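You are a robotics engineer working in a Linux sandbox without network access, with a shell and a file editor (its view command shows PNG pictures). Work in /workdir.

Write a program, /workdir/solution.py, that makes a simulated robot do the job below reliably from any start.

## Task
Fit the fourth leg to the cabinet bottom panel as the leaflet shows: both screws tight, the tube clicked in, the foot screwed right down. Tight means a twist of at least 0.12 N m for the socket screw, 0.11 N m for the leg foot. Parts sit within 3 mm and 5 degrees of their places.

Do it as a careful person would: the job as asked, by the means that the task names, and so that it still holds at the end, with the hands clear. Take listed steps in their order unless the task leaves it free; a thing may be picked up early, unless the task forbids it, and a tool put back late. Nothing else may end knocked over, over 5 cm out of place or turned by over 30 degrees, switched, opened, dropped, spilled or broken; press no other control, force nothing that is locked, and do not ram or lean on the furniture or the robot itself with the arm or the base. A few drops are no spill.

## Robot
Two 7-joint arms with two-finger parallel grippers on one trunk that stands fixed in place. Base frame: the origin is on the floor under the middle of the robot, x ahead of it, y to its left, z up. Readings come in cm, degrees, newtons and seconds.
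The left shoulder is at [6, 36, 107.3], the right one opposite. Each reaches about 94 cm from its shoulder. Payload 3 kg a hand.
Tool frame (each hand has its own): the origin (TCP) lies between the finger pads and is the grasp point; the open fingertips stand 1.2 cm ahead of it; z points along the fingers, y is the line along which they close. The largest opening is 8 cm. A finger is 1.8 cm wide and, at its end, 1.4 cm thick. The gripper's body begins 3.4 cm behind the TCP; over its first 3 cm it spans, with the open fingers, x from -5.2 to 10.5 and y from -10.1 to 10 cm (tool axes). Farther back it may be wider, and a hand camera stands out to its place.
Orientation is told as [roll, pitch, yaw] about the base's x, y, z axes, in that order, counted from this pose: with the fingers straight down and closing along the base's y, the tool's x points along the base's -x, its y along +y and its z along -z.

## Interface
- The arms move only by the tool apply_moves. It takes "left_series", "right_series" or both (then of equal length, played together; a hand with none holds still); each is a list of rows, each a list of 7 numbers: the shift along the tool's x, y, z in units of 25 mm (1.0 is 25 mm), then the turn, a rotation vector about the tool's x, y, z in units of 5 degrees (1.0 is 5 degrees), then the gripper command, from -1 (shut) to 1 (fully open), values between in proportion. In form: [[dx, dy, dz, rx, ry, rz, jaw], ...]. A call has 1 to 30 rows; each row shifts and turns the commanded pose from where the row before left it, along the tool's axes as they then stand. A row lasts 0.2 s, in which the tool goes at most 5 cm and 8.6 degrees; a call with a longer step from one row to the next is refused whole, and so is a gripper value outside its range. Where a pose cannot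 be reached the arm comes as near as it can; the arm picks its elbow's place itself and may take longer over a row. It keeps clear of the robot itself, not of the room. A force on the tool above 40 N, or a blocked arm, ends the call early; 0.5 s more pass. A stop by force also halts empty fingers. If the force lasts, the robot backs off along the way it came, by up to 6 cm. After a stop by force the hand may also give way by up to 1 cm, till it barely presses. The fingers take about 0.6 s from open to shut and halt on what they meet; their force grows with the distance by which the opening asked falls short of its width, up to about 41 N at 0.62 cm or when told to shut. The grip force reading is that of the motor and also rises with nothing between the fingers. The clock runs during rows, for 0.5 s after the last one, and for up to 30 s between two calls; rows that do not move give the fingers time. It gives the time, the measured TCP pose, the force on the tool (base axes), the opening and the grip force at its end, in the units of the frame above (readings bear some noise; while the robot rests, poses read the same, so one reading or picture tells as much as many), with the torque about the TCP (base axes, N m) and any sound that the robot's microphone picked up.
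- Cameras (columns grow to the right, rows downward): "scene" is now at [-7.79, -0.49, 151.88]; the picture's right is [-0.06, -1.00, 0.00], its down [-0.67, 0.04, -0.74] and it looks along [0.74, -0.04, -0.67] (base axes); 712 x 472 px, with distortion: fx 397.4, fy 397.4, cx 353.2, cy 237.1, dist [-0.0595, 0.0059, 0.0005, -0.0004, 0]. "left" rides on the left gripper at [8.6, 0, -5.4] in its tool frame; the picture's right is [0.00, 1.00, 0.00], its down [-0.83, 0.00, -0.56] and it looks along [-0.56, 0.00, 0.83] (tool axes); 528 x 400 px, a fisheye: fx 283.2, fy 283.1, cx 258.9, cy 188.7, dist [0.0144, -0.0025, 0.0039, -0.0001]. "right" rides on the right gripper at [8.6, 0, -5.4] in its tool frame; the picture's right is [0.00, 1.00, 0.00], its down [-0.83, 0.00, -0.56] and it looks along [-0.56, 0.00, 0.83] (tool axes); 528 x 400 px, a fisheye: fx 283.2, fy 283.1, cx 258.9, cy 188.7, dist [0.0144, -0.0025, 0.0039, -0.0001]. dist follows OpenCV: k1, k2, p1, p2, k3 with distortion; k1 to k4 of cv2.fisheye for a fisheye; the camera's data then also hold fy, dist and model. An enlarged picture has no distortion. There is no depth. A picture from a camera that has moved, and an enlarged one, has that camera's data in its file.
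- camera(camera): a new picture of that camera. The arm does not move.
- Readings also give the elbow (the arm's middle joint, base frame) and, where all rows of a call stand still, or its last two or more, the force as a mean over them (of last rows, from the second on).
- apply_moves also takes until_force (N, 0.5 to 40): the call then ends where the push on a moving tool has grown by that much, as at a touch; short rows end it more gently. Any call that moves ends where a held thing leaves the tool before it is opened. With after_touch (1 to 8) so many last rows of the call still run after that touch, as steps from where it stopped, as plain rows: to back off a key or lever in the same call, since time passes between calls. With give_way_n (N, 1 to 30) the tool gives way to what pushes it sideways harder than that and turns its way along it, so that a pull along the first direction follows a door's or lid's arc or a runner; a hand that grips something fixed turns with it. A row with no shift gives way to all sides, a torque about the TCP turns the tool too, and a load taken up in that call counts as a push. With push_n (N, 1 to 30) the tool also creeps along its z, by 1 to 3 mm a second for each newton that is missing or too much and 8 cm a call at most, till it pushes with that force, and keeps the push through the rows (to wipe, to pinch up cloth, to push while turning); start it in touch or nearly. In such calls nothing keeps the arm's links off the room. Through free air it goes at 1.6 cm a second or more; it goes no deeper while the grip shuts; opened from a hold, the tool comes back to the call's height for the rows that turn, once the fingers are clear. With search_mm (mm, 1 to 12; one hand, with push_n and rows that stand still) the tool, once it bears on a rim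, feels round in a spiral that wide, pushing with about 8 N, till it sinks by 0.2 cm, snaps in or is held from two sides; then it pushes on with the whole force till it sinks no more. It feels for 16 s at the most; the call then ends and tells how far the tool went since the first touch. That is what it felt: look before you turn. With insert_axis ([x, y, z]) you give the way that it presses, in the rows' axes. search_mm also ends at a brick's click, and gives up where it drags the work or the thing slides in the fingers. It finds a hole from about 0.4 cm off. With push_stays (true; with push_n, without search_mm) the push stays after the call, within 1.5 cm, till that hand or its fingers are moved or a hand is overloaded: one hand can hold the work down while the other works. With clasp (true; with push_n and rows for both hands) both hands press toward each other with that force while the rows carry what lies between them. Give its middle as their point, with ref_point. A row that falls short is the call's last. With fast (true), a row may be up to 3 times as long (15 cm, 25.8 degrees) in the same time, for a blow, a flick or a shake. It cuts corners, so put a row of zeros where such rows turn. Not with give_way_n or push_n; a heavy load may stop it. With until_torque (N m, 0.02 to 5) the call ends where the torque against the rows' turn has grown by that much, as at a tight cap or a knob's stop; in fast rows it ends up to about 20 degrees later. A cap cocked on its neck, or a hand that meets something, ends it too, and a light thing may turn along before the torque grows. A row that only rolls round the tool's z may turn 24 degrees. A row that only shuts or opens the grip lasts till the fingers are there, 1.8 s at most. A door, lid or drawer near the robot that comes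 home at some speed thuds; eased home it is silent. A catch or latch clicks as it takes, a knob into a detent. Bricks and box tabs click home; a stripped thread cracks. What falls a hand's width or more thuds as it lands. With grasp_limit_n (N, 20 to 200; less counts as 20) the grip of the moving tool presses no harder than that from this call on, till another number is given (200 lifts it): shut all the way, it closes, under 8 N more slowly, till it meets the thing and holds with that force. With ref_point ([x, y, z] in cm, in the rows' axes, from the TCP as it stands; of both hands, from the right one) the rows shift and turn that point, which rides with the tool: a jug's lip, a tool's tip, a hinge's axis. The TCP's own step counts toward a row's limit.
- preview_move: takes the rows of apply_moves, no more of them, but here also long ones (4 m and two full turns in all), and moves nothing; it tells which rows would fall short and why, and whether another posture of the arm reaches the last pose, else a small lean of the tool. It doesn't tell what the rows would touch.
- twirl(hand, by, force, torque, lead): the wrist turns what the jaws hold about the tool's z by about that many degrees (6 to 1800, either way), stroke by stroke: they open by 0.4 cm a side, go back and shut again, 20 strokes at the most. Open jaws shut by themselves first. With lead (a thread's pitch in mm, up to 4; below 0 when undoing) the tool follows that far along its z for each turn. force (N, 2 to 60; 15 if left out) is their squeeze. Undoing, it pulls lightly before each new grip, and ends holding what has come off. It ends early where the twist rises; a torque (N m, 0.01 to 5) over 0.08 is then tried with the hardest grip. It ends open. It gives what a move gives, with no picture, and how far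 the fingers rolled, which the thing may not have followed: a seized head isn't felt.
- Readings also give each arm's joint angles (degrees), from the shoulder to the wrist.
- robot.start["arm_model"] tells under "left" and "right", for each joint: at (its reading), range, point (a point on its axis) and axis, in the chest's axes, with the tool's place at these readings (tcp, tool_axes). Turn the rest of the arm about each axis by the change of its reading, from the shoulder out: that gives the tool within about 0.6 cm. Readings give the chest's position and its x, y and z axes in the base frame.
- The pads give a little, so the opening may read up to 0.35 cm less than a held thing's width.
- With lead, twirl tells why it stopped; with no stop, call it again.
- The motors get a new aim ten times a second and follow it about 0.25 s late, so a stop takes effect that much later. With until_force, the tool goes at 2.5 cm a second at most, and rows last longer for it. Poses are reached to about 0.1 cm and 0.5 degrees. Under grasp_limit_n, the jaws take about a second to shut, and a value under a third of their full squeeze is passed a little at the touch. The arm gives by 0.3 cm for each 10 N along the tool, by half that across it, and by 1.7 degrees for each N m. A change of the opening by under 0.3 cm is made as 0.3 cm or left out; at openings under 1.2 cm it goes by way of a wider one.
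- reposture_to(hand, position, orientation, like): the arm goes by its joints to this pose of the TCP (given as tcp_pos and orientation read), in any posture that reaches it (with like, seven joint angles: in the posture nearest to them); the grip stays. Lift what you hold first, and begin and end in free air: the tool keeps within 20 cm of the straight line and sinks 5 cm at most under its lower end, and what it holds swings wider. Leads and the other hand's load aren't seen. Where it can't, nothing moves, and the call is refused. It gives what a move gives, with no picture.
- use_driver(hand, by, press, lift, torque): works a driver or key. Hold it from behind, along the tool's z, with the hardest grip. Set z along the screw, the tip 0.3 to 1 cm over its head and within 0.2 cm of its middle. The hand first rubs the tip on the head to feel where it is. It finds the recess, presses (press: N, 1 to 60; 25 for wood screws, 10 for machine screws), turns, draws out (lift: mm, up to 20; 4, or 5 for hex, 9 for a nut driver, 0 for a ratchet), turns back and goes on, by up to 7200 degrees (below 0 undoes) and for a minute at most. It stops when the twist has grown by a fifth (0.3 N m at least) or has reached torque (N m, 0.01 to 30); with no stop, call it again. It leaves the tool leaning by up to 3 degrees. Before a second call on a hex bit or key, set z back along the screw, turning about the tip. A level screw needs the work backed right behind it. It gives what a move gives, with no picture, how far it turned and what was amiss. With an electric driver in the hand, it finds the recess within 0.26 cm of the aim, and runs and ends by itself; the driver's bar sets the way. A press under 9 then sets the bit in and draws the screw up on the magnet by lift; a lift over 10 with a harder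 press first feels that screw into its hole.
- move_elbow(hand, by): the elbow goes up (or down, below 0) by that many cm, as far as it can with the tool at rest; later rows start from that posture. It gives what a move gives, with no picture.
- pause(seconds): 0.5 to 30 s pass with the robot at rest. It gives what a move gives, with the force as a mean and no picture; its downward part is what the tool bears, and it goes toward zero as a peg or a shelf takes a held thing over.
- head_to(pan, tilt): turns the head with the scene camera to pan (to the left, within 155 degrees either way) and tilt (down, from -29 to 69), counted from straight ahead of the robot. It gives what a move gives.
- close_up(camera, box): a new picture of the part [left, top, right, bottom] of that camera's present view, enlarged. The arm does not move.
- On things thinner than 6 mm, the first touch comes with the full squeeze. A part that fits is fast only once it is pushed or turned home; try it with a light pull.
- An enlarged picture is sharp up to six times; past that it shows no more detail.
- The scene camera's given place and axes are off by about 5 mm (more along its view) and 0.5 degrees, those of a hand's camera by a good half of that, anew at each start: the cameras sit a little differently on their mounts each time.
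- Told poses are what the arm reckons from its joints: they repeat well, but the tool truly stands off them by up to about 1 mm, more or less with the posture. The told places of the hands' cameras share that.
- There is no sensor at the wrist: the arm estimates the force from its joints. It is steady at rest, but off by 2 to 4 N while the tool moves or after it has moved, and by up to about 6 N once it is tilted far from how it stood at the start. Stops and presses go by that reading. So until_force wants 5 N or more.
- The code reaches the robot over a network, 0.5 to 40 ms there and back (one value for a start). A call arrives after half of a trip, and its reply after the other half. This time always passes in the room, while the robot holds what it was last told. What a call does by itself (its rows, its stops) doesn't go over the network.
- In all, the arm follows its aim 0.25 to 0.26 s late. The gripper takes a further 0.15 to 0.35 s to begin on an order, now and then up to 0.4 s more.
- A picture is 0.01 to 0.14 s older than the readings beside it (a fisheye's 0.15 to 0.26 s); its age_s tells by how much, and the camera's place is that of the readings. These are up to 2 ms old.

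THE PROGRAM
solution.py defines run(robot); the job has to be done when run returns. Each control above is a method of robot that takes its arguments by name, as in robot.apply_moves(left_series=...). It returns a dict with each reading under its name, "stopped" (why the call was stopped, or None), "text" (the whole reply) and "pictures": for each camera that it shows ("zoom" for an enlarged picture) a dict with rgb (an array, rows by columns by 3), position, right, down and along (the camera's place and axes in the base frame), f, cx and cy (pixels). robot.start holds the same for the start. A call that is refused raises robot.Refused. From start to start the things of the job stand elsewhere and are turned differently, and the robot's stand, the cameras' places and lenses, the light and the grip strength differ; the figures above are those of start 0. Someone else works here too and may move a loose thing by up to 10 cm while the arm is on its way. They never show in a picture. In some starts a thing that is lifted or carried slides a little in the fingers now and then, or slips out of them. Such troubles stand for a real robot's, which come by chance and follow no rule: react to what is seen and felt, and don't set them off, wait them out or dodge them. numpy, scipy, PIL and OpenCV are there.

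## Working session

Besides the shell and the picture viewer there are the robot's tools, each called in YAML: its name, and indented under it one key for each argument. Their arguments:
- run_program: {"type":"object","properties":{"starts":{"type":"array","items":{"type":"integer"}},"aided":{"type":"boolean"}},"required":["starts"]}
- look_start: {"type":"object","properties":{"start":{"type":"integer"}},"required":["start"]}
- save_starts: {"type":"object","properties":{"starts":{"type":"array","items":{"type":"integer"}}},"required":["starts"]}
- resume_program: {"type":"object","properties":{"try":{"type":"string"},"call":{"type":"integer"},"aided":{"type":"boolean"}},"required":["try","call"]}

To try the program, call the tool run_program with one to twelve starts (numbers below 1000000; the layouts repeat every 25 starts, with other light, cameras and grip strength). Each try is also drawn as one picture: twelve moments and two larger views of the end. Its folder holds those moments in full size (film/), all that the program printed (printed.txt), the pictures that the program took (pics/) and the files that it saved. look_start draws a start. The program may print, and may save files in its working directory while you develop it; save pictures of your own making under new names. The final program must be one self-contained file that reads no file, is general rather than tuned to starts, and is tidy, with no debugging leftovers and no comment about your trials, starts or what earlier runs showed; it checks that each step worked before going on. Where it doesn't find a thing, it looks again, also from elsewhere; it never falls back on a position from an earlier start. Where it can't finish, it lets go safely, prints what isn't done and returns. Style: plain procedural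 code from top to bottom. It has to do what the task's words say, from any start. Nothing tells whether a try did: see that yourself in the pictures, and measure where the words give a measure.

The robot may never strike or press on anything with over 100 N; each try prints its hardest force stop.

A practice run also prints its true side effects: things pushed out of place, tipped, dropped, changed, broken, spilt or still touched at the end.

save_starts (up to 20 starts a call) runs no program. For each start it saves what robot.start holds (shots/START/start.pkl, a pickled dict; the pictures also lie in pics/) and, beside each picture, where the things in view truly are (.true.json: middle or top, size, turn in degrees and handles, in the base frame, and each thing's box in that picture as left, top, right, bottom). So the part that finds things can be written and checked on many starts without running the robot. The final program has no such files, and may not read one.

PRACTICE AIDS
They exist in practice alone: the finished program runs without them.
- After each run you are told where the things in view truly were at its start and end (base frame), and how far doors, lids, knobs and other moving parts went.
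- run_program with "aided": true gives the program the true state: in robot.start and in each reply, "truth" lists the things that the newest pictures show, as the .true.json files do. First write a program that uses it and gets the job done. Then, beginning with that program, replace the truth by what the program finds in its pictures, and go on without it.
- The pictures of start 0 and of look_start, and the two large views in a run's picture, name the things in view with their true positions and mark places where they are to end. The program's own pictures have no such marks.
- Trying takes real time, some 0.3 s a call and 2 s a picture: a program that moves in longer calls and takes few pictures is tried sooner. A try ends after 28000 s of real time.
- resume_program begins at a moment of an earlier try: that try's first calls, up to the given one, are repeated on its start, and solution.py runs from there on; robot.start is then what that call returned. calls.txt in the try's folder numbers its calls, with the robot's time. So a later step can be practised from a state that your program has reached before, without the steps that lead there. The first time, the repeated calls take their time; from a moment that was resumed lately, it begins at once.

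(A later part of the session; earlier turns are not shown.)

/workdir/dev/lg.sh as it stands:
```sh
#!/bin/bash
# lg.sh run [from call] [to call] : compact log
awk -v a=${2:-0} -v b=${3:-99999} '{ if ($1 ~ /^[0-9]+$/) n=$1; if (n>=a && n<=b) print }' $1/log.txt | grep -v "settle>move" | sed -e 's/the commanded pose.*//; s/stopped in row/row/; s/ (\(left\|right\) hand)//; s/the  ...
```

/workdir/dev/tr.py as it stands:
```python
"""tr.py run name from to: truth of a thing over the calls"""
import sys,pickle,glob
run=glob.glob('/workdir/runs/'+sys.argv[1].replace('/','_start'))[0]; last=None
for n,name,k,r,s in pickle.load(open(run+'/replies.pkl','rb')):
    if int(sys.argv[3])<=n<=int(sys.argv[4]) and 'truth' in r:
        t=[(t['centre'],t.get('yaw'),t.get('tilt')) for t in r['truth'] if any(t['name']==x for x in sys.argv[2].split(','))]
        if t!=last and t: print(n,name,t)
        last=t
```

```bash
cd /workdir; head -c 29500 src/f_job.py
```

```text
# ---------------------------------------------------------------- the job

SCREW_SET = -0.1                              # height of a screw's tip over the panel when it stands in its hole
SCREWS = list(zip(('first screw', 'second screw'), SCREW_HOLES))
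PITCH, FOOT_TURN = 0.3, 1437                  # the foot's thread, and the turn from its start to its end
FOOT_TWIST = 0.14                             # in N m, with a margin over what is asked
HEIGHT_DOUBT = 130                            # how well the foot's height tells its turn
FOOT = dict(turn=0.0, doubt=0.0)              # the turn that the foot has been given, and by how much that may be wrong
DRIVER_GRASP = pointing((-1, 0, 14.6), 0, 62)  # how the right hand holds the driver
PASSING = pointing((0, 0, 0), 35, 50)         # how the right hand is turned when it gives or takes the driver
DRAWN = {}                                    # the right tool's pose, and its grasp, with the driver just out of its block


def find_things():
    survey()
    for name in loose(THINGS):
        ensure_known(name)
    align_head_camera()


def seat_strain(panel):
    """How far the left arm is from its limit when it works upright at the seat."""
    points = apply(panel @ SEAT, [(x, 0, z) for x in (-3.3, 3.3) for z in (2, 24)])
    return max(stretch('left', pointing(point)) for point in points) - REACH


def sweep(goal):
    """The panel's poses on a straight way to the goal."""
    way = goal[:3, 3] - PLACES['panel'][:3, 3]
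    return [shift(*way * share) @ PLACES['panel'] for share in (0.25, 0.5, 0.75, 1)]


def drag_panel(goal):
    """Slide the panel to the goal by a leg, best by one that runs ahead of its middle or behind it."""
    way = unit(apply(inv(PLACES['panel']), goal[:3, 3]))
    options = [(cost + abs(x * way[1] - y * way[0]) / 2, hand, grasp) for x, y in FITTED
               for cost, hand, grasp in grasps(['left'], (x, y, PANEL_TOP + LEG_HEIGHT - 0.6), LEANS[:5])]
    if not drag('panel', options, goal, find=None):
        raise Trouble('the left hand cannot take the panel')


def bring_panel():
    """If the seat is out of the left arm's reach, draw the panel nearer. The screwdriver may have to make room."""
    ensure_known('panel')
    if seat_strain(PLACES['panel']) < -1.2:
        return

    def in_the_way(goal, name, pose):
        return min(gaps(apply(pose, thing_skin(name)), SHAPES['panel'], panel).min() for panel in sweep(goal)) < 1.2

    def penalty(goal):
        if seat_strain(goal) > -2.7 or not on_table(outline(SHAPES['panel'], goal), -4).all():
            return np.inf
        crowding = max(12 - outline(SHAPES['panel'], goal)[:, 1].min(), 0) * (distance(goal, PLACES['panel']) > 4)
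        return crowding + sum((6 if name == 'screwdriver' else np.inf) for name, pose in PLACES.items()
                              if name != 'panel' and in_the_way(goal, name, pose))

    options = [(norm(way), shift(*way) @ PLACES['panel']) for way in grid((-24, 3), (-12, 13), 1.0)]
    _, goal = next(best_first(options, penalty), (0, None))
    if goal is None:
        raise Trouble('there is no room to bring the panel within reach')
    if not holder('screwdriver'):
        ensure_known('screwdriver')
    here = PLACES.get('screwdriver', HOMES.get('screwdriver'))
    if holder('screwdriver') or in_the_way(goal, 'screwdriver', here):
        def extra_cost(spot):
            needed = -16 < middle(SHAPES['screwdriver'], spot)[1] < goal[1, 3]
            if spot[0, 3] > 74 or in_the_way(goal, 'screwdriver', spot):
                return np.inf
            return distance(spot, here) / 20 + 10 * needed

        carry('screwdriver', lambda: free_spots('screwdriver', (0, -45, 45, -90, 90), extra_cost))
    drag_panel(goal)
    sight_seat()


def join_panel(name, part_count):
    """From now on the thing is a part of the panel."""
    DONE.append(name)
    PLACES.pop(name, None)
    SHAPES['panel'] = SHAPES['panel'][:2 + 4 * len(FITTED)] + leg(*SEAT[:3, 3])[:part_count]


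def seat_socket():
    def goals():
        return [(0, seat()), (0, seat() @ turn(Z, 180))]

    ensure_known('panel')
    if not holds('left', 'socket'):
        fetch('socket', from_above('socket', (0, 12, -12, 24, -24)), goals())
    sight_seat()
    measure_load()
    _, pose = go_over('left', goals(), PEG + 1.5)
    settle('left', shift(z=PEG + 0.25) @ pose)
    move('left', shift(z=-0.8) @ pose, step=0.2, until_force=14)
    if tool('left')[2, 3] > pose[2, 3] + PEG / 2:
        feel_for_hole('left', 14, 4)
    if tool('left')[2, 3] > pose[2, 3] + 0.3:
        move('left', shift(z=3) @ tool('left'))
        raise Trouble('the pegs of the socket did not go in')
    release('left')
    join_panel('socket', 2)


def has_screw_head():
    return abs(width('left') - GRIPS['screw'][1]) < 0.22


def take_screw(stand):
    """Take a screw out of its block. Gives False if there is none left in it."""
    options = [(cost + 12 * grasp[0, 1] ** 2, hand, grasp) for cost, hand, grasp in from_above('screw')]
    for _ in range(2):
        if not holder('screw block'):
            ensure_known('screw block')
            PLACES['screw'] = PLACES['screw block'] @ shift(*stand)
            try:
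                if take('screw', options, find=sight_screw):
                    return True
            except BlockEmpty:
                return False
            finally:
                PLACES.pop('screw', None)
        carry('screw block', spots_for_screw_block)
    raise Trouble('the left hand cannot take a screw')


def tip_over_screw():
    """Take a screw that stands on its head by the shank, and let it go aslant."""
    tip = PLACES['screw'][:3, 3]
    options = [(cost, hand, DOWN @ grasp) for cost, hand, grasp in grasps(SIDE, (0, 0, -0.3), (15, 0, -15))]
    hand = take('screw', options, find=None, rise=2)
    if not hand:
        raise Trouble('no hand can take the screw that stands on its head')
    go_to_any(hand, [(0, pointing(tip + height * Z, yaw, -55)) for yaw in ALL_ROUND for height in (0, 1.5)])
    release(hand)


def stand_fallen_screw(stand):
    """Pinch a fallen screw aslant and stand it in its block again. If it is hemmed in, it is first laid in the open."""
    aslant = pinches(['left'], [(0, 0.58, 0)], [0], (-43, -38))
    ensure_known('screw block')
    for _ in range(4):
        if not holder('screw'):
            find_fallen_screw()
            if PLACES['screw'][2, 2] < -0.5:
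                tip_over_screw()
                continue
            if take('screw', aslant, find=sight_fallen_screw):
                break
        lay_out('screw', aslant, shift(z=0.5) @ STANCES['screw'][0])
    else:
        raise Trouble('the left hand cannot take the fallen screw')
    measure_load()
    lower_into(any_turn(sight_stand(stand)), 1.1, 5, 0.4)
    release('left')


def feel_screw(goal):
    """Feel whether a screw stands at the goal. One that has sunk in past the start of its thread is drawn up onto it."""
    pose = pointing(apply(goal, GRIP_HEIGHT['screw'] * Z), present_posture('left')[3])
    for depth in (0, 0.62):
        set_opening('left', 2.2)
        move('left', shift(z=-depth) @ pose, step=0.3, until_force=8)
        set_opening('left', 0, grasp_limit_n=20)
        if found := has_screw_head():
            break
    if found and depth:
        move('left', shift(z=0.3) @ pose, step=0.08, until_force=5)
    set_opening('left', 2.2)
    move('left', shift(z=6) @ pose, step=2)
    return found


def set_screws():
    """Stand both screws in their holes with the fingers."""
    for (screw, hole), stand in zip(SCREWS, SCREW_STANDS):
        if screw in DONE:
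            continue
        ensure_known('panel')
        if not holds_from_above('screw'):
            if holder('screw') or not take_screw(stand):
                stand_fallen_screw(stand)
                if not take_screw(stand):
                    raise Trouble('the screw did not stay in its block')
        if not has_screw_head():
            empty_hands()
            raise Trouble('the screw was not held by its head')
        sight_seat()
        measure_load()
        goal = seat() @ shift(*hole) @ shift(z=SCREW_SET)
        try:
            lower_into(any_turn(goal), PLATE - SCREW_SET + 0.3, 5, 0.28)
            lose('left')
        except Slip:
            # A screw that slips out right over its hole may be in it all the same.
            if distance(tool('left'), goal) > 4:
                raise
        if not feel_screw(goal):
            raise Trouble(f'the {screw} does not stand in its hole')
        LET_GO['screw'].pop()
        DONE.append(screw)
        SHAPES['panel'].append(rod('any', 1.1, PANEL_TOP, PANEL_TOP + SCREW_SET + SCREW_LENGTH, *apply(SEAT, hole)[:2]))


def put_back(name):
    if name in HOMES:
        if not holder(name):
            ensure_known(name)
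        carry(name, lambda: spots_near(name, HOMES[name]))
        del HOMES[name]


def put_panel_back():
    """The panel may swing about the leg by which it is slid, so it is looked at afterwards."""
    if 'panel' in HOMES:
        ensure_known('panel')
        home = min((HOMES['panel'], HOMES['panel'] @ turn(Z, 180)), key=lambda home: turn_between(home, PLACES['panel']))
        drag_panel(home)
        survey()
        ensure_known('panel')
        if distance(PLACES['panel'], home) > 1.5 or abs(wrap(turn_between(PLACES['panel'], home), 180)) > 5:
            raise Trouble('the panel is not back in its place')
        del HOMES['panel']


def draw_driver():
    ensure_known('tool block')
    sight_tool_block()
    options = [(abs(yaw) / 5, 'right', turn(Z, yaw) @ DRIVER_GRASP) for yaw in range(-10, 21, 5)]
    if not take('driver', options, find=check_driver, rise=0):
        raise Trouble('the right hand cannot take the driver')
    HELD['right'] = 'driver', inv(DRIVER_GRASP)
    DRAWN.update(tool=shift(z=9) @ tool('right'), grasp=DRIVER_GRASP)
    move('right', DRAWN['tool'], step=1.5)


def take_driver():
    """Get the driver into the right hand, from the side. Gives True if it has come straight out of its block."""
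    if holds('right', 'driver') and angle_between(HELD['right'][1][:3, 2], DRIVER_GRASP[2, :3]) < 8:
        return False
    flat = False
    if not holder('driver'):
        ensure_known('driver')
        if upright('driver'):
            draw_driver()
            return True
        inspect('driver')
        handle = outline(SHAPES['driver'][-1:], PLACES['driver'])
        flat = np.ptp(ground_heights(handle, 'driver')) == 0 and room(apply(PLACES['driver'], thing_skin('driver')), ['driver']) > -0.3
    take_anyhow('driver', [(0, 'right', DRIVER_GRASP)], STANCES['driver'][1], flat)
    return False


def fetch_driver():
    """The left hand takes the driver from behind, out of the right one."""
    drawn = take_driver()
    giving, taking = hand_over('right', [(PASSING, PASSING @ HELD['right'][1] @ pointing((0, 0, 19.8), 180))])
    measure_load()
    if drawn:
        grasp = inv(taking @ HELD['left'][1]) @ giving
        DRAWN['grasp'] = shift(z=DRIVER_GRASP[2, 3] - grasp[2, 3]) @ grasp


def drive_screws():
    if not holds_from_above('driver'):
        fetch_driver()
    for screw, hole in SCREWS:
        if f'{screw} tight' not in DONE:
            ensure_known('panel')
            sight_seat()
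            measure_load()
            head = seat() @ shift(*hole) @ shift(z=SCREW_SET + SCREW_LENGTH)
            _, pose = go_over('left', any_turn(shift(z=0.75) @ head), 2)
            settle('left', pose)
            reply = command('use_driver', hand='left', by=3600, press=15, lift=4)
            tip = (tool('left') @ HELD['left'][1])[2, 3]
            move('left', shift(z=4) @ tool('left'), step=1)
            if 'twist' not in (reply['stopped'] or '') or tip > head[2, 3] - 0.7:
                raise Trouble(f'the {screw} was not driven home: {reply["stopped"]}')
            DONE.append(f'{screw} tight')


def return_driver():
    """Hand the driver back as it was handed over, and lower it into its hole."""
    if 'driver' not in HOMES:
        return
    if holds_from_above('driver'):
        measure_load()
        hand_over('left', [(PASSING @ inv(HELD['left'][1] @ DRAWN['grasp']), PASSING)])
    elif not holder('driver'):
        ensure_known('driver')
        if upright('driver'):
            del HOMES['driver']
            return
    take_driver()
    drawn = DRAWN['tool']
    go('right', drawn)
    settle('right', drawn)
    if touch_down('right', 5.5)[2, 3] > drawn[2, 3] - 4.8:
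        feel_for_hole('right', 9, 10)
    move('right', shift(z=drawn[2, 3] - 9.3 - tool('right')[2, 3]) @ tool('right'), step=0.5, until_force=12)
    if tool('right')[2, 3] > drawn[2, 3] - 6.5:
        move('right', drawn, step=1)
        raise Trouble('the driver does not go into its block')
    release('right')
    PLACES['driver'] = HOMES.pop('driver')
    park('right')


def stand_tube_down():
    """The left hand has the tube by the wrong end. It stands it where the right hand can take it from the side."""
    def extra_cost(goal):
        near = room(around(goal[:3, 3] + [-3, -4, 0], [6, 6, 2]))
        return norm(goal[:2, 3] - (64, -4)) / 10 + 3 * (3 - near) if abs(goal[1, 3]) < 24 else np.inf

    set_down('left', free_spots('tube', range(0, 360, 45), extra_cost, STANCES['tube'][1] @ turn(Y, 180)))


def fetch_tube():
    """Get the tube into the left hand, by its countersunk end."""
    # The left hand will come to the free end, so the camera may be on that side only where it leans well away.
    options = [option for option in side_grasps(['right'], -2.3, (110, 100, 120, 90, 80, 70))
               if option[2][2, 0] < 0 or option[2][2, 2] > 0.1]
    if holds('left', 'tube') and HELD['left'][1][2, 2] > 0.9:
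        stand_tube_down()
    elif not holder('tube'):
        ensure_known('tube')
        if repeats() > 1:
            clear_away('tube')
        face_tube()
    if not holder('tube') and upright('tube'):
        return fetch('tube', from_above('tube'))
    standing = not holder('tube') and PLACES['tube'][2, 2] < -0.5
    take_anyhow('tube', options, STANCES['tube'][1] @ DOWN if standing else STANCES['tube'][0])
    pass_to_left()


def press_home():
    """Press straight down with 30 N, which is what the tube's catch needs."""
    rows = rows_along('left', [shift(z=-0.1 * row) @ tool('left') for row in range(1, 21)])
    follow('left', rows, until_force=max(30 - READINGS['left_force'][2], 10))


def click_tube():
    """Press the tube into the socket. If its catch does not take, it was held by the wrong end."""
    if holder('tube') or not tube_clicked():
        ensure_known('panel')
        if not holds_from_above('tube'):
            fetch_tube()
        sight_seat()
        measure_load()
        lower_into(any_turn(seat() @ shift(z=PLATE + TUBE_LENGTH / 2 + 0.4)), BOSS - PLATE + 0.6, 10, 1.05, 3, feel=True)
        press_home()
        if not tube_clicked():
            move('left', shift(z=5) @ tool('left'), step=0.5)
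            HELD['left'] = 'tube', HELD['left'][1] @ turn(Y, 0 if CATCH else 180)
            raise Trouble('the tube did not click in')
        release('left')
    join_panel('tube', 3)


def fetch_foot():
    """Get the foot into the left hand. One that lies on its face is turned over by the right hand."""
    if not holder('foot'):
        ensure_known('foot')
        inspect('foot')
    if (HELD[holder('foot')][1] if holder('foot') else DOWN @ PLACES['foot'])[2, 2] < 0.4:
        return fetch('foot', from_above('foot'))
    take_anyhow('foot', stud_grasps(['right'], (-58,)), STANCES['foot'][-1])
    pass_to_left()


def set_foot():
    """Stand the foot on the start of its thread."""
    ensure_known('panel')
    if not holds_from_above('foot'):
        fetch_foot()
    sight_seat()
    measure_load()
    goal = seat() @ shift(z=LEG_HEIGHT - FOOT_HEIGHT + FOOT_TURN * PITCH / 360)
    # The foot is let go with its stud just in the tube: held fast, it would wrench at the tube as the thread takes.
    lower_into(any_turn(goal), 1.4, 7, 0.52, tries=1, end=0.3)
    del HELD['left']
    set_opening('left', 6.2)
    join_panel('foot', 4)


def come_to_foot():
    """Bring the open fingers about the foot, with the tool on the leg's axis. Gives the tool's pose."""
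    height = LEG_HEIGHT - FOOT_HEIGHT + GRIP_HEIGHT['foot'] + max(FOOT_TURN - FOOT['turn'], 0) * PITCH / 360
    if norm(tool('left')[:2, 3] - seat()[:2, 3]) > 1:
        OPENING['left'] = GRIPS['foot'][0]
        sight_seat()
        go_to_any('left', view_poses(apply(seat(), height * Z), (0, 0, 6), leans=(0,)))
    unwind = np.clip(-90 - READINGS['left_joint angles'][6], 0, 90)
    pose = pointing(apply(seat(), height * Z), present_posture('left')[3] + unwind)
    settle('left', pose)
    return pose


def feel_foot():
    """Touch the foot with the shut fingers. Gives the turn that its height shows."""
    come_to_foot()
    above = pointing(apply(seat(), (LEG_HEIGHT + FINGERTIP + 2.3) * Z), present_posture('left')[3])
    set_opening('left', GRIPS['foot'][0])
    move('left', above)
    set_opening('left', 0, grasp_limit_n=20)
    height = touch_down('left', 4)[2, 3] - FINGERTIP - seat()[2, 3]
    move('left', above, step=1)
    set_opening('left', GRIPS['foot'][0])
    return FOOT_TURN - (height - LEG_HEIGHT) * 360 / PITCH


def click_tube_again():
    """Grip the tube from the side, under the foot, and press it back into its catch."""
    sight_seat()
    PLACES['tube'] = seat() @ shift(z=PLATE + TUBE_LENGTH / 2)
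    if take('tube', side_grasps(['left'], 0, (62, 55)), find=None, rise=0):
        press_home()
        release('left')
    if not tube_clicked():
        raise Trouble('the tube does not click in again')


def count_turn(angle):
    """A tube that has come out of its catch turns along with the foot, which spoils the count."""
    FOOT['turn'] += angle
    if not tube_clicked():
        FOOT['doubt'] = HEIGHT_DOUBT
        raise Trouble('the tube has come out of its catch')


def twist_foot(pose, angle):
    """Turn the foot slowly by a small angle and let go. Gives the twist that the wrist lost in letting go."""
    move('left', pose @ turn(Z, -angle))
    set_opening('left', 0, grasp_limit_n=20)
    if not width_fits('left', 'foot'):
        raise Trouble('the left hand did not get hold of the foot')
    gripped = tool('left')
    poses = [pose @ turn(Z, -rest) for rest in np.linspace(angle, 0, 11)[1:]]
    held = follow('left', rows_along('left', poses + [pose] * 2), until_torque=0.35)['left_moment'][2]
    turned = turn_vector(inv(gripped) @ tool('left'))[2]
    twist = held - set_opening('left', 5.9)['left_moment'][2]
    count_turn(turned)
    return twist


def tighten_foot():
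    """Turn the foot on in small steps. Gives True once it resists with the twist asked for, or will not turn at all."""
    pose = come_to_foot()
    twists, turns = [0.0], [FOOT['turn']]
    for _ in range(40):
        ahead = FOOT_TURN - FOOT['turn']
        lost = FOOT['doubt'] or ahead < -8
        twists.append(twist_foot(pose, 14 if lost else np.clip(ahead / 2, 2.5, 14)))
        turns.append(FOOT['turn'])
        # The readings scatter, so away from the thread's known end they have to be the higher to count.
        needed = FOOT_TWIST + 0.012 * (15 if lost else np.clip(FOOT_TURN - 3 - FOOT['turn'], 0, 15))
        if np.mean(twists[-2:]) > needed or len(turns) > 4 and turns[-1] - turns[-5] < 3:
            return True
    return False


def screw_foot():
    """Twirl the foot most of the way and tighten it gently, as a knock at the end would twist the tube out."""
    ensure_known('panel')
    if not tube_clicked():
        click_tube_again()
    if TROUBLES:
        shown = feel_foot()
        if FOOT['doubt'] or abs(shown - FOOT['turn']) > HEIGHT_DOUBT:
            FOOT.update(turn=shown, doubt=HEIGHT_DOUBT)
    come_to_foot()
    for _ in range(4):
        if (rest := FOOT_TURN - 55 - FOOT['doubt'] - FOOT['turn']) > 10:
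            count_turn(command('twirl', hand='left', by=min(rest, 800), force=20, lead=10 * PITCH)['fingers rolled'])
    set_opening('left', 5.9)
    if not tighten_foot() or feel_foot() < FOOT_TURN - 2 * HEIGHT_DOUBT:
        raise Trouble('the foot is not screwed right down')


def empty_hands():
    """Put down what the hands hold, wherever there is room."""
    for hand, (name, in_hand) in list(HELD.items()):
        here = tool(hand) @ in_hand
        stances = {'screw': [shift(z=3) @ DOWN @ in_hand], 'tube': STANCES['tube'] + [STANCES['tube'][1] @ DOWN],
                   'driver': [STANCES['driver'][1] if hand == 'right' else shift(z=1) @ turn(Y, 60)]}.get(name, STANCES[name])
        set_down(hand, [goal for stance in stances
                        for goal in free_spots(name, range(-180, 180, 45), lambda goal: distance(goal, here) / 20, stance)])


def recover():
    """After trouble: see what the hands still hold, get them clear, and check where everything is."""
    for hand in SIDE:
        if hand in HELD and not width_fits(hand, HELD[hand][0]):
            lose(hand)
        if tool(hand)[2, 3] < TABLE + 20:
            move(hand, shift(z=5) @ tool(hand), step=1)
    if not HELD or repeats() > 1:
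        survey()
    if repeats() == 2 and not holder('driver'):
        empty_hands()


def attempt(step):
    """Do a step; after trouble, try it again from what is then seen. Gives True if it is done."""
    TROUBLES.clear()
    for number in range(20):
        try:
            if number:
                recover()
            step()
            return True
        except Slip as slip:
            print('Trouble:', slip)
            TROUBLES.clear()
        except Trouble as trouble:
            print('Trouble:', trouble)
            TROUBLES.append(str(trouble))
        except KeyError as name:
            print('Trouble: lost track of', name)
            TROUBLES.append(str(name))
        if repeats() == 4:
            break
    return False


# Each step: what it is called, what does it, and whether the later work depends on it.
STEPS = [
    ('find the things', find_things, True),
    ('bring the panel within reach', bring_panel, True),
    ('measure the seat', calibrate_hand_camera, True),
    ('seat the socket', seat_socket, True),
    ('stand the screws in their holes', set_screws, True),
    ('put the screw block back', lambda: put_back('screw block'), False),
    ('drive the screws', drive_screws, True),
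    ('put the driver back', return_driver, False),
    ('click the tube in', click_tube, True),
    ('stand the foot on its thread', set_foot, True),
    ('screw the foot down', screw_foot, True),
    ('put the parts block back', lambda: put_back('parts block'), False),
    ('put the panel back', put_panel_back, False),
    ('put the screwdriver back', lambda: put_back('screwdriver'), False),
]


def start(robot):
    READINGS.update(robot.start, robot=robot)
    for hand in SIDE:
        LENSES[hand] = robot.start['pictures'][hand]
        MOUNTS[hand] = inv(tool(hand)) @ camera_pose(LENSES[hand])
    command('head_to', pan=0, tilt=42)
    LENSES['scene'] = command('camera', camera='scene')['pictures']['scene']


def run(robot):
    start(robot)
    undone, stuck = [], False
    for name, step, needed in STEPS:
        if (stuck and needed) or not attempt(step):
            undone.append(name)
            stuck = stuck or needed
            if step is not drive_screws:
                attempt(empty_hands)
    for hand in SIDE:
        attempt(lambda: park(hand))
    print('Not done: ' + '; '.join(undone) if undone else 'The leg is fitted.')
```

```bash
cd /workdir; cat dev/z_debug.py | head -150; W=165 dev/lg.sh runs/067_start220 290 400 | grep -v "outline share\|look close_up" | head -120
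```

```text
# ======== development harness
import pickle, traceback, base64, time
np.set_printoptions(precision=2, suppress=True, linewidth=220)
_N = {'calls': 0, 'truth': [], 'replies': []}
_KEYS = 'PLACES HELD HOMES DONE EDGES FAULTS MOUNTS LENSES OPENING DRAWN FOOT CATCH LET_GO'.split()
_NAMES = {'panel': 'cabinet bottom panel', 'driver': 'electric cross screwdriver', 'tool block': 'tool block', 'parts block': 'leg parts block',
          'screw block': 'screw block', 'screwdriver': 'cross screwdriver', 'socket': 'leg socket', 'foot': 'leg foot', 'tube': 'leg tube', 'screw': 'socket screw'}
def _log(*a):
    with open('log.txt', 'a') as f: f.write(' '.join(map(str, a)) + '\n')
def _state():
    s = {k: globals()[k] for k in _KEYS}
    s['LENSES'] = {c: {k: (v.shape if k == 'rgb' else v) for k, v in l.items()} for c, l in LENSES.items()}
    s['panel'] = SHAPES['panel'][14:]; s['READINGS'] = {k: v for k, v in READINGS.items() if k.startswith(('left_', 'right_', 'time'))}
    return pickle.dumps(s)
def _restore(b):
    s = pickle.loads(b)
    for k in _KEYS:
        o = globals()[k]; o.clear(); o.extend(s.get(k, [])) if isinstance(o, list) else o.update(s.get(k, {}))
    for n in SHAPES: LET_GO.setdefault(n, [])
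    if 'FOOT' not in s: FOOT.update(turn=sum(s.get('FOOT_TURNS', [])), doubt=0.0); CATCH.extend(['snap'] * ('tube' in DONE) + _CATCH)
    if isinstance(s.get('FALLEN'), list): LET_GO['screw'] = s['FALLEN']
    for l in LENSES.values(): l['rgb'] = np.zeros(l['rgb'], np.uint8)
    SHAPES['panel'] = (SHAPES['panel'][:14] + leg(*SEAT[:3, 3]))[:s['panel']] if isinstance(s['panel'], int) else SHAPES['panel'][:14] + s['panel']; READINGS.update(s['READINGS'])
def _err(name, pose):
    ts = [t for t in _N['truth'] if t['name'] == _NAMES.get(name)]
    if not ts: return ''
    c = apply(pose, [0, 0, .85]) if name == 'socket' else middle(SHAPES[name], pose)
    t = min(ts, key=lambda t: norm(c - t['centre']))
    return f"{name} err {c - t['centre']} tilt {angle_between(pose[:3, 2], Z):.1f}/{t.get('tilt')} yaw {wrap(heading(pose[:3, 0]) - t.get('yaw', 0), 180):.1f}"
_command = command
_CATCH = []; _SKIP = []; _DROPS = {}; _RNG = []; _PLAN = {}; _DROP_P = [1.0]; _DROP_ROWS = [22]
def _inject(k):
    h = 'left' if 'left_series' in k else 'right'
    rows = k[h + '_series']
    if not _RNG: _RNG.append(np.random.default_rng(int(abs(LENSES['scene']['f']) * 1000) + _N['calls']))
    for x in SIDE:
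        if x not in HELD: _PLAN.pop(x, None)
    if h not in HELD or len(k) > 1 or not _DROPS.get(HELD[h][0]) or OTHER[h] in HELD: return None
    if h not in _PLAN: _PLAN[h] = _RNG[0].integers(1, _DROP_ROWS[0] if h == 'left' and HELD[h][0] in GRIP_HEIGHT else 16) if _RNG[0].random() < _DROP_P[0] else 1e9
    if len(rows) < 3 or _PLAN[h] >= len(rows): _PLAN[h] -= len(rows); return None
    n = int(max(_PLAN.pop(h), 0)); _DROPS[HELD[h][0]] -= 1
    jaw = min(width(h) + 0.6, 8) / 4 - 1
    still = [0, 0, 0, 0, 0, 0]
    rows = rows[:max(n - 1, 0)] + [r[:6] + [jaw] for r in (rows + [still] * 3)[max(n - 1, 0):n + 3]] + [still + [jaw], still + [-1]]
    return {h + '_series': rows[-30:]}
def command(name, **k):
    k2 = _inject(k) if name == 'apply_moves' else None
    r = _command(name, **(k2 or k)); _N['calls'] += 1
    if k2: r['stopped'] = 'INJECTED: the held thing left the tool'
    if 'truth' in r and r.get('pictures'): _N['truth'] = r['truth']
    _N['replies'].append((_N['calls'], name, k, {a: ({c: {x: y for x, y in p.items() if x != 'rgb'} for c, p in b.items()} if a == 'pictures' else b) for a, b in r.items() if a != 'text'}, _state() if name == 'close_up' else None))
    fr = '>'.join(f.name for f in traceback.extract_stack()[:-1] if f.name in globals() and f.name not in ('run', 'attempt', 'follow', '_run') and f.name[0] != '_')
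    h = k.get('hand') or ('left' if 'left_series' in k else 'right' if 'right_series' in k else None)
    if name != 'pause' and (name != 'preview_move' or len(r) > 4 and any('short' in x for x in r)):
        s = f"{_N['calls']} t{READINGS['time_s']:.0f} {fr} {name if name != 'apply_moves' else ''}"
        if h and name != 'preview_move': s += f" {h[0].upper()} {np.array(READINGS[h + '_tcp_pos'])} {np.round(READINGS[h + '_orientation']).astype(int)} F{np.round(READINGS[h + '_force']).astype(int)} w{width(h)} j{np.round(READINGS[h + '_joint angles'])[[2, 4, 5, 6]].astype(int)}"
        s += ''.join(f" |{x}: {str(r[x])[:110]}" for x in r if (x in ('heard', 'turned', 'fingers rolled') or 'reach' in x or 'short' in x or 'went' in x or x == 'stopped') and r[x])
        _log(s)
    return r
def _watch(fn, after):
    f = globals()[fn]
    def _w(*a, **k):
        r = f(*a, **k); after(r, *a, **k); return r
    globals()[fn] = _w
_watch('notice', lambda r, *a: [_log('  # seen', _err(n, PLACES[n])) for n in r[0]])
_watch('sight_screw', lambda r, *a: _log('  # screw', _err('screw', PLACES['screw'])))
_watch('spot_screw', lambda r, *a: _log('  # spot', r[1] and '%.2f %s %.0f %s' % (r[1], r[0][:3, 3], heading(r[0][:3, 2]), _err('screw', r[0])), [(t['centre'], t['tilt']) for t in _N['truth'] if t['name'] == 'socket screw']))
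_watch('survey', lambda r: [_log('  # after', _err(n, PLACES[n]) if n in PLACES else n + ' unknown', [(t['centre'], t.get('tilt')) for t in _N['truth'] if t['name'] == _NAMES[n]]) for n in loose(THINGS) if LET_GO[n] and TROUBLES and n in TROUBLES[-1].split()])
_watch('feel_screw', lambda r, *a: _log('  # felt', r))
_watch('find_tip', lambda r, *a: _log('  # tip contrast %.3f' % r[1], [r[0] - t['pivot'] for t in _N['truth'] if t['name'].endswith('screwdriver shaft')]))
_watch('fit_tube_end', lambda r, *a: _log('  # tube end %.3f' % r))
_watch('twist_foot', lambda r, p, a: _log('  # twist %.1f %.3f %.1f' % (a, r, FOOT['turn'])))
_watch('feel_foot', lambda r: _log('  # shown %.0f count %.0f' % (r, FOOT['turn'])))
_watch('feel_length', lambda r: _log('  # length', HELD['left'][1][:3, 3]))
_watch('fit_outline', lambda r, *a: _log('  # outline share %.2f' % r[1]))
_watch('sight_holes', lambda r: _log('  # seat', seat()[:3, 3], '%.2f' % heading(seat()[:3, 0])))
_watch('sight_seat', lambda r, *a: _log('  # seat', seat()[:3, 3], '%.2f' % heading(seat()[:3, 0]), _err('socket', seat()) if 'socket' in DONE else ''))
_watch('measure_load', lambda r: _log('  # load', HELD['left'][1][:3, 3], HELD['left'][1][:3, 2], _err(HELD['left'][0], tool('left') @ HELD['left'][1])))
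_watch('calibrate_hand_camera', lambda r: _log('  # fault', FAULTS['left'][:3, 3], turn_vector(FAULTS['left']), seat()[:3, 3]))
STEPS[2] = STEPS[2][0], calibrate_hand_camera, True
_print = print
def print(*a): _print(f"[{_N['calls']}]", *a); _log('  #!', *a)
_attempt = attempt
def attempt(step):
    names = [n for n, s, _ in STEPS if s is step]
    if names:
        _log('#STEP', names[0], 'call', _N['calls']); open(f"state_{_N['calls']}_{_ALL.index(names[0])}.pkl", 'wb').write(_state())
    return _attempt(step)
_ALL = [n for n, *_ in STEPS]
_run = run
def run(robot):
    global start
    if _RESUME:
        _N['calls'] = _RESUME[0]
        def start(robot): _restore(base64.b64decode(_RESUME[2])); READINGS['robot'] = robot
    STEPS[:] = [s for i, s in enumerate(STEPS) if (_RESUME[1] if _RESUME else 0) <= i < _LAST and i not in _SKIP]
    try: _run(robot)
    except Exception: print(traceback.format_exc()[-900:])
    pickle.dump(_N['replies'], open('replies.pkl', 'wb'))
290 t395 click_tube>release>set_opening L [74.18 16.83 82.9 ] [ 1 -1 46] F[ 0 -1 0] w5.21 j[ 0 -2 47 64]
291 t396 click_tube>release>move L [74.28 16.5 88.81] [ 2 -1 46] F[ 0 2 -1] w5.21 j[ 0 -2 54 64]
#STEP stand the foot on its thread call 291
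293 t399 inspect>park>travel L [ 40.03 55.07 104.08] [ 0 0 46] F[ 1 -1 -1] w5.21 j[-20 -10 57 26]
295 t403 inspect>go_to_any>travel R [ 57.69 -20.29 88.45] [ 0 0 90] F[ 1 0 -1] w5.18 j[ 21 -10 36 -66]
 # seen parts block err [0.3 0.54 0. ] tilt 0.0/0 yaw -0.4
 # seen foot err [0.21 0.48 0.08] tilt 60.0/60 yaw -62.6
299 t407 take>park>travel R [ 39.97 -55.05 104.19] [ 0 0 90] F[ 0 0 -1] w5.18 j[ -2 0 56 -119]
301 t413 fetch>take>travel L [ 48.67 -24.5 81.92] [ 0 60 -158] F[-1 3 -2] w7.42 j[ 6 -72 72 -51]
 # seen parts block err [-0. -0.06 0. ] tilt 0.0/0 yaw -0.6
 # seen foot err [-0.17 0.14 0.08] tilt 60.0/60 yaw -51.2
305 t416 fetch>take>travel L [ 49.61 -26.52 81.71] [ 0 60 -146] F[-2 2 -2] w7.42 j[ 6 -64 87 -58]
308 t420 take>grip>move L [ 56.81 -21.81 76.86] [ 1 60 -146] F[-2 0 -1] w7.42 j[ 4 -66 78 -57]
309 t422 take>grip>set_opening L [ 56.81 -21.8 76.85] [ 1 60 -146] F[-1 1 -1] w5.15 j[ 4 -66 78 -57]
310 t423 take>lift_off>move L [ 56.83 -21.83 80.87] [ 1 60 -146] F[-1 2 -3] w5.15 j[ 4 -66 78 -57]
312 t426 sight_seat>go_to_any>travel L [69.84 14.41 90.76] [ 0 0 -150] F[ 0 0 -1] w5.12 j[ 29 -21 53 -119]
 # seat [74.23 16.83 75.89] -94.22 socket err [ 0.03 -0.17 0.04] tilt 0.0/0 yaw -0.2
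316 t429 show_load>go_to_any>travel L [82.5 28.3 83.24] [ 0 0 -150] F[0 0 0] w5.12 j[ 23 -23 60 -135]
 #! Trouble: the foot does not show in the fingers as it should
319 t432 recover>move L [82.5 28.27 88.24] [ 0 0 -150] F[ 0 0 -2] w5.12 j[ 24 -22 64 -135]
321 t434 sight_seat>go_to_any>travel L [69.89 14.39 90.7 ] [ 0 0 -150] F[1 2 0] w5.12 j[ 29 -21 53 -119]
 # seat [74.21 16.86 75.89] -94.24 socket err [ 0.01 -0.14 0.04] tilt 0.0/0 yaw -0.2
325 t437 show_load>go_to_any>travel L [82.6 28.32 83.34] [ 0 0 -150] F[0 1 0] w5.12 j[ 22 -23 60 -135]
 #! Trouble: the foot does not show in the fingers as it should
328 t440 recover>move L [82.52 28.24 88.3 ] [ 0 0 -150] F[ 0 0 -2] w5.12 j[ 23 -22 64 -135]
330 t443 survey>park>travel L [67.27 55.11 95. ] [ 0 0 -110] F[1 0 0] w5.12 j[ 18 -9 53 -122]
333 t457 set_down>go_over>travel L [67.88 55.98 79.82] [0 0 0] F[0 0 0] w5.12 j[ -3 4 36 -20]
334 t459 empty_hands>set_down>move L [67.8 56. 78.03] [0 0 0] F[-1 0 2] w5.12 j[ -3 4 35 -20] |stopped: row 7: TOUCH; 
335 t460 set_down>release>set_opening L [67.81 56. 78.03] [0 0 0] F[-1 0 1] w7.42 j[ -4 4 36 -20]
336 t461 set_down>release>move L [67.79 55.97 84.03] [0 0 0] F[ 0 0 -1] w7.42 j[ -4 3 41 -20]
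338 t462 inspect>go_to_any>travel L [67.8 56. 87.98] [0 0 0] F[ 1 0 -1] w7.42 j[ -4 3 44 -20]
 # seen foot err [ 0.02 -0.07 0.05] tilt 0.0/0 yaw -37.1
342 t464 fetch>take>travel L [68.06 56.38 87.93] [0 0 3] F[1 0 1] w7.42 j[ -5 3 45 -17]
 # seen foot err [ 0.06 -0.1 0.05] tilt 0.0/0 yaw -43.3
346 t467 fetch>take>travel L [68.05 56.42 87.85] [ 0 0 -3] F[1 0 1] w7.42 j[ -3 3 45 -23]
348 t470 take>grip>move L [68.05 56.36 77.87] [ 0 0 -3] F[0 0 2] w7.42 j[ -3 3 36 -24]
349 t472 take>grip>set_opening L [68.04 56.36 77.87] [ 0 0 -3] F[0 0 2] w5.07 j[ -3 3 36 -24]
350 t473 take>lift_off>move L [68.01 56.35 81.88] [ 0 0 -3] F[ 1 0 -2] w5.07 j[ -3 3 39 -23]
352 t476 sight_seat>go_to_any>travel L [79.19 16.85 91.05] [0 0 0] F[1 0 0] w5.07 j[ 3 -2 62 15]
 # seat [74.15 16.85 75.89] -94.26 socket err [-0.05 -0.15 0.04] tilt 0.0/0 yaw -0.3
356 t479 show_load>go_to_any>travel L [80.98 29.94 83.22] [ 0 0 -30] F[ 1 -1 0] w5.04 j[ 6 -6 55 -23]
 # load [-0. -0.01 4.44] [ 0.02 -0. -1. ] foot err [-0.06 -0.13 -0.06] tilt 0.8/0 yaw -45.7
360 t482 lower_into>go_over>travel L [74.21 16.8 90.69] [ 0 1 -34] F[ 0 0 -1] w5.01 j[ 9 -7 56 -14]
362 t485 set_foot>lower_into>move L [74.24 16.84 88.38] [ 0 1 -34] F[0 0 1] w5.01 j[ 9 -7 54 -14] |stopped: row 7: TOUCH; 
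363 t486 set_foot>lower_into>move L [74.31 16.85 89.38] [ 0 1 -34] F[ 0 0 -1] w5.01 j[ 9 -7 55 -14]
 #! Trouble: the foot does not go in
364 t488 recover>move L [74.22 16.9 94.05] [ 0 1 -34] F[ 1 0 -1] w5.01 j[ 9 -7 60 -15]
366 t489 sight_seat>go_to_any>travel L [78.56 14.28 91.44] [ 0 0 -30] F[0 0 0] w5.01 j[ 8 -7 63 -10]
 # seat [74.07 16.98 75.89] -94.46 socket err [-0.03 -0.02 0.04] tilt 0.0/0 yaw -0.5
370 t492 show_load>go_to_any>travel L [81.02 30.09 83.9 ] [ 0 0 -30] F[0 0 0] w5.01 j[ 6 -6 55 -22]
 # load [-0.05 0. 5.09] [ 0.03 -0. -1. ] foot err [-0.07 -0.11 -0.04] tilt 2.1/1 yaw -45.1
374 t495 lower_into>go_over>travel L [74.24 16.88 91.34] [ 0 2 -34] F[ 0 0 -1] w5.01 j[ 9 -7 59 -15]
376 t498 set_foot>lower_into>move L [74.2 16.95 88.63] [ 0 2 -34] F[0 0 1] w5.01 j[ 9 -8 56 -14]
377 t499 set_foot>set_opening L [74.2 16.95 88.63] [ 0 2 -34] F[0 0 2] w6.22 j[ 9 -8 56 -14]
#STEP screw the foot down call 377
379 t552 screw_foot twirl L [74.08 16.93 86.64] [ 1 0 -115] F[-1 0 0] w6.5 j[ 21 -18 51 -89] |fingers rolled: 800.0
380 t595 screw_foot twirl L [74.21 16.96 86.29] [ 0 0 -157] F[-1 1 0] w6.47 j[ 28 -25 52 -128] |fingers rolled: 582.0
381 t596 screw_foot>set_opening L [74.21 16.96 86.28] [ 0 0 -157] F[-1 1 0] w5.88 j[ 28 -25 52 -128]
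383 t599 tighten_foot>twist_foot>move L [74.07 17.06 86.02] [ 0 0 -105] F[0 0 1] w5.88 j[ 19 -16 52 -81]
384 t600 tighten_foot>twist_foot>set_opening L [74.08 17.05 86.03] [ 0 0 -105] F[3 0 1] w5.1 j[ 19 -17 52 -81]
385 t605 screw_foot>tighten_foot>twist_foot L [74.08 17.02 86.02] [ 0 0 -119] F[4 3 1] w5.1 j[ 21 -19 52 -93]
386 t606 tighten_foot>twist_foot>set_opening L [74.08 17.02 86.02] [ 0 0 -119] F[1 0 1] w5.91 j[ 21 -19 52 -93]
 # twist 14.0 0.020 1395.9
387 t607 tighten_foot>twist_foot>move L [74. 16.89 86.05] [ 0 0 -105] F[0 0 0] w5.91 j[ 19 -17 50 -80]
388 t609 tighten_foot>twist_foot>set_opening L [74.02 16.9 86.03] [ 0 0 -105] F[0 0 0] w5.1 j[ 19 -16 51 -80]
389 t612 screw_foot>tighten_foot>twist_foot L [74.02 16.91 86.02] [ 0 0 -119] F[-2 -2 1] w5.1 j[ 21 -19 51 -93]
390 t613 tighten_foot>twist_foot>set_opening L [74.06 16.99 86.06] [ 0 0 -119] F[-1 0 0] w5.91 j[ 21 -19 51 -93]
 # twist 14.0 -0.010 1410.2
391 t614 tighten_foot>twist_foot>move L [74.06 16.95 86.01] [ 0 0 -106] F[0 0 0] w5.91 j[ 19 -17 51 -81]
392 t616 tighten_foot>twist_foot>set_opening L [74.04 16.95 86.02] [ 0 0 -106] F[0 1 0] w5.12 j[ 19 -17 51 -81]
393 t619 screw_foot>tighten_foot>twist_foot L [74.05 16.96 86.01] [ 0 0 -119] F[-3 -2 1] w5.12 j[ 21 -19 52 -93]
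394 t620 tighten_foot>twist_foot>set_opening L [74.1 16.98 86.05] [ 0 0 -119] F[0 0 1] w5.94 j[ 21 -19 52 -93]
 # twist 13.4 0.120 1422.9
395 t621 tighten_foot>twist_foot>move L [74.1 17.03 86.03] [ 0 0 -112] F[ 0 -1 0] w5.94 j[ 20 -18 51 -86]
396 t622 tighten_foot>twist_foot>set_opening L [74.05 17.03 86.06] [ 0 0 -112] F[1 0 0] w5.1 j[ 20 -18 51 -87]
397 t625 screw_foot>tighten_foot>twist_foot L [74.05 17.03 86.06] [ 0 0 -119] F[0 0 0] w5.1 j[ 21 -19 51 -93]
398 t627 tighten_foot>twist_foot>set_opening L [74.05 17.02 86.06] [ 0 0 -119] F[0 0 0] w5.91 j[ 21 -19 51 -93]
 # twist 7.1 0.160 1430.0
399 t627 tighten_foot>twist_foot>move L [74.16 16.9 86.05] [ 0 0 -116] F[0 0 0] w5.91 j[ 21 -18 52 -90]
400 t629 tighten_foot>twist_foot>set_opening L [74.11 16.91 86.04] [ 0 0 -116] F[0 0 0] w5.1 j[ 21 -18 52 -90]
```

```bash
cd /workdir; cat dev/lib.py; ls runs/067_start220 runs/067_start220/pics | head -80; python3 dev/tr.py 067/220 "leg foot" 300 370
```

```text
import glob,pickle,sys
exec(''.join(open(f).read() for f in sorted(glob.glob('/workdir/src/[a-f]_*.py'))))
np.set_printoptions(precision=2, suppress=True, linewidth=200)
import re,json,os
def restore(b):
    s=pickle.loads(b)
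    for k in 'PLACES HELD HOMES DONE EDGES FAULTS MOUNTS LENSES OPENING DRAWN LET_GO'.split():
        o=globals()[k]; o.clear(); o.extend(s.get(k,[])) if isinstance(o,list) else o.update(s.get(k,{}))
    for n in SHAPES: LET_GO.setdefault(n, [])
    for l in LENSES.values(): l['rgb']=np.zeros(l['rgb'],np.uint8)
    SHAPES['panel']=(SHAPES['panel'][:14]+leg(*SEAT[:3,3]))[:s['panel']] if isinstance(s['panel'],int) else SHAPES['panel'][:14]+s['panel']; READINGS.update(s['READINGS'])
_cache={}
def shots(run):
    """call number -> (function chain, args, reply with rgb loader, state)"""
    run=run if run.startswith('/') else glob.glob('/workdir/runs/'+run.replace('/','_start'))[0]
    if run not in _cache:
        R=[x for x in pickle.load(open(run+'/replies.pkl','rb')) if x[4]]
        chain={int(l.split()[0]):l.split()[2] for l in open(run+'/log.txt') if re.match(r'\d+ t.* close_up',l)}
        files=sorted(glob.glob(run+'/pics/*_zoom.png'),key=lambda f:int(f.split('/')[-1].split('_')[0]))[-len(R):]
        _cache[run]={n:(chain[n],k,r,s,f) for (n,_,k,r,s),f in zip(R,files)}
    return _cache[run]
def replay(run,call):
    """restore the state at this close_up and make command() serve its picture"""
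    global command
    chain,k,r,s,f=shots(run)[call]; restore(s)
    pic=dict(r['pictures']['zoom'],rgb=cv2.imread(f)[...,::-1].copy())
    def command(name,**a): return {'pictures':{'zoom':pic},'stopped':None}
    return k['camera'],pic,r.get('truth',[])
def draw(pic,view,parts,pose,col=(0,255,0),im=None,gain=1):
    im=np.clip(pic['rgb'][...,::-1]*float(gain),0,255).astype(np.uint8) if im is None else im
    for p in parts:
        h=cv2.convexHull(np.round(project(view,apply(pose,p['outline']))*16).astype(np.int32)); cv2.polylines(im,[h],True,col,1,cv2.LINE_AA,4)
    return im
def sheet(ims,cols=4,w=380,out='/workdir/my/a.png'):
    t=[]
    for im in ims:
        s=w/max(im.shape[:2]); im=cv2.resize(im,None,fx=s,fy=s,interpolation=cv2.INTER_AREA); c=np.zeros((w,w,3),np.uint8); c[:im.shape[0],:im.shape[1]]=im[:w,:w]; t.append(c)
    while len(t)%cols: t.append(t[0]*0)
    cv2.imwrite(out,np.vstack([np.hstack(t[i:i+cols]) for i in range(0,len(t),cols)]))
def label(im,s): cv2.putText(im,str(s),(4,22),0,.7,(0,255,255),2); return im
runs/067_start220:
calls.txt
film
film.png
log.txt
pics
printed.txt
replies.pkl
solution.py
state_11_1.pkl
state_11_2.pkl
state_125_5.pkl
state_140_6.pkl
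state_213_7.pkl
state_245_8.pkl
state_27_3.pkl
state_291_9.pkl
state_2_0.pkl
state_377_10.pkl
state_410_11.pkl
state_410_12.pkl
state_410_13.pkl
state_53_4.pkl

runs/067_start220/pics:
000_left.json
000_left.png
000_right.json
000_right.png
000_scene.json
000_scene.png
002_scene.json
002_scene.png
007_zoom.json
007_zoom.png
012_zoom.json
012_zoom.png
017_zoom.json
017_zoom.png
021_zoom.json
021_zoom.png
026_zoom.json
026_zoom.png
030_zoom.json
030_zoom.png
035_zoom.json
035_zoom.png
048_zoom.json
048_zoom.png
052_zoom.json
052_zoom.png
066_zoom.json
066_zoom.png
083_zoom.json
083_zoom.png
096_zoom.json
096_zoom.png
101_zoom.json
101_zoom.png
117_zoom.json
117_zoom.png
130_zoom.json
130_zoom.png
134_zoom.json
134_zoom.png
149_zoom.json
149_zoom.png
170_zoom.json
170_zoom.png
174_zoom.json
174_zoom.png
207_zoom.json
207_zoom.png
212_zoom.json
212_zoom.png
219_zoom.json
219_zoom.png
230_zoom.json
230_zoom.png
238_zoom.json
300 preview_move [([58.3, -21.0, 75.8], 85.0, 60)]
309 apply_moves [([58.4, -21.0, 75.8], 85.0, 60)]
310 apply_moves [([58.4, -21.1, 79.9], 85.0, 60)]
312 apply_moves [([69.8, 14.3, 88.9], 71.0, 7)]
313 pause [([69.8, 14.3, 88.8], 70.0, 7)]
316 apply_moves [([82.4, 28.2, 81.4], 71.0, 7)]
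317 pause [([82.4, 28.2, 81.3], 71.0, 7)]
319 apply_moves [([82.4, 28.2, 86.3], 71.0, 7)]
320 preview_move [([82.4, 28.2, 86.4], 71.0, 7)]
321 apply_moves [([69.8, 14.3, 88.8], 71.0, 7)]
322 pause [([69.9, 14.2, 88.9], 71.0, 7)]
325 apply_moves [([82.5, 28.2, 81.4], 71.0, 6)]
326 pause [([82.5, 28.2, 81.5], 71.0, 6)]
328 apply_moves [([82.5, 28.1, 86.4], 71.0, 6)]
329 preview_move [([82.4, 28.1, 86.4], 71.0, 6)]
330 apply_moves [([67.3, 55.0, 93.1], 111.0, 6)]
332 preview_move [([67.3, 55.0, 93.0], 111.0, 6)]
333 apply_moves [([68.0, 56.2, 77.9], -139.0, 7)]
334 apply_moves [([67.9, 56.3, 76.1], -139.0, 7)]
335 apply_moves [([68.0, 56.5, 76.0], -140.0, 0)]
349 apply_moves [([68.0, 56.4, 76.1], -140.0, 0)]
350 apply_moves [([67.9, 56.4, 80.1], -140.0, 0)]
352 apply_moves [([79.2, 17.0, 89.2], -137.0, 1)]
353 pause [([79.2, 17.0, 89.1], -137.0, 0)]
356 apply_moves [([80.9, 30.1, 80.9], -165.0, 0)]
357 pause [([81.0, 30.1, 80.9], -165.0, 0)]
360 apply_moves [([74.2, 16.9, 87.7], -168.0, 1)]
361 apply_moves [([74.2, 17.0, 86.0], -168.0, 1)]
362 apply_moves [([74.2, 17.0, 85.4], -169.0, 0)]
363 apply_moves [([74.3, 17.0, 86.3], -169.0, 0)]
364 apply_moves [([74.2, 17.0, 91.0], -169.0, 0)]
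366 apply_moves [([78.6, 14.4, 88.4], -165.0, 1)]
370 apply_moves [([81.0, 30.2, 80.9], -165.0, 1)]
```

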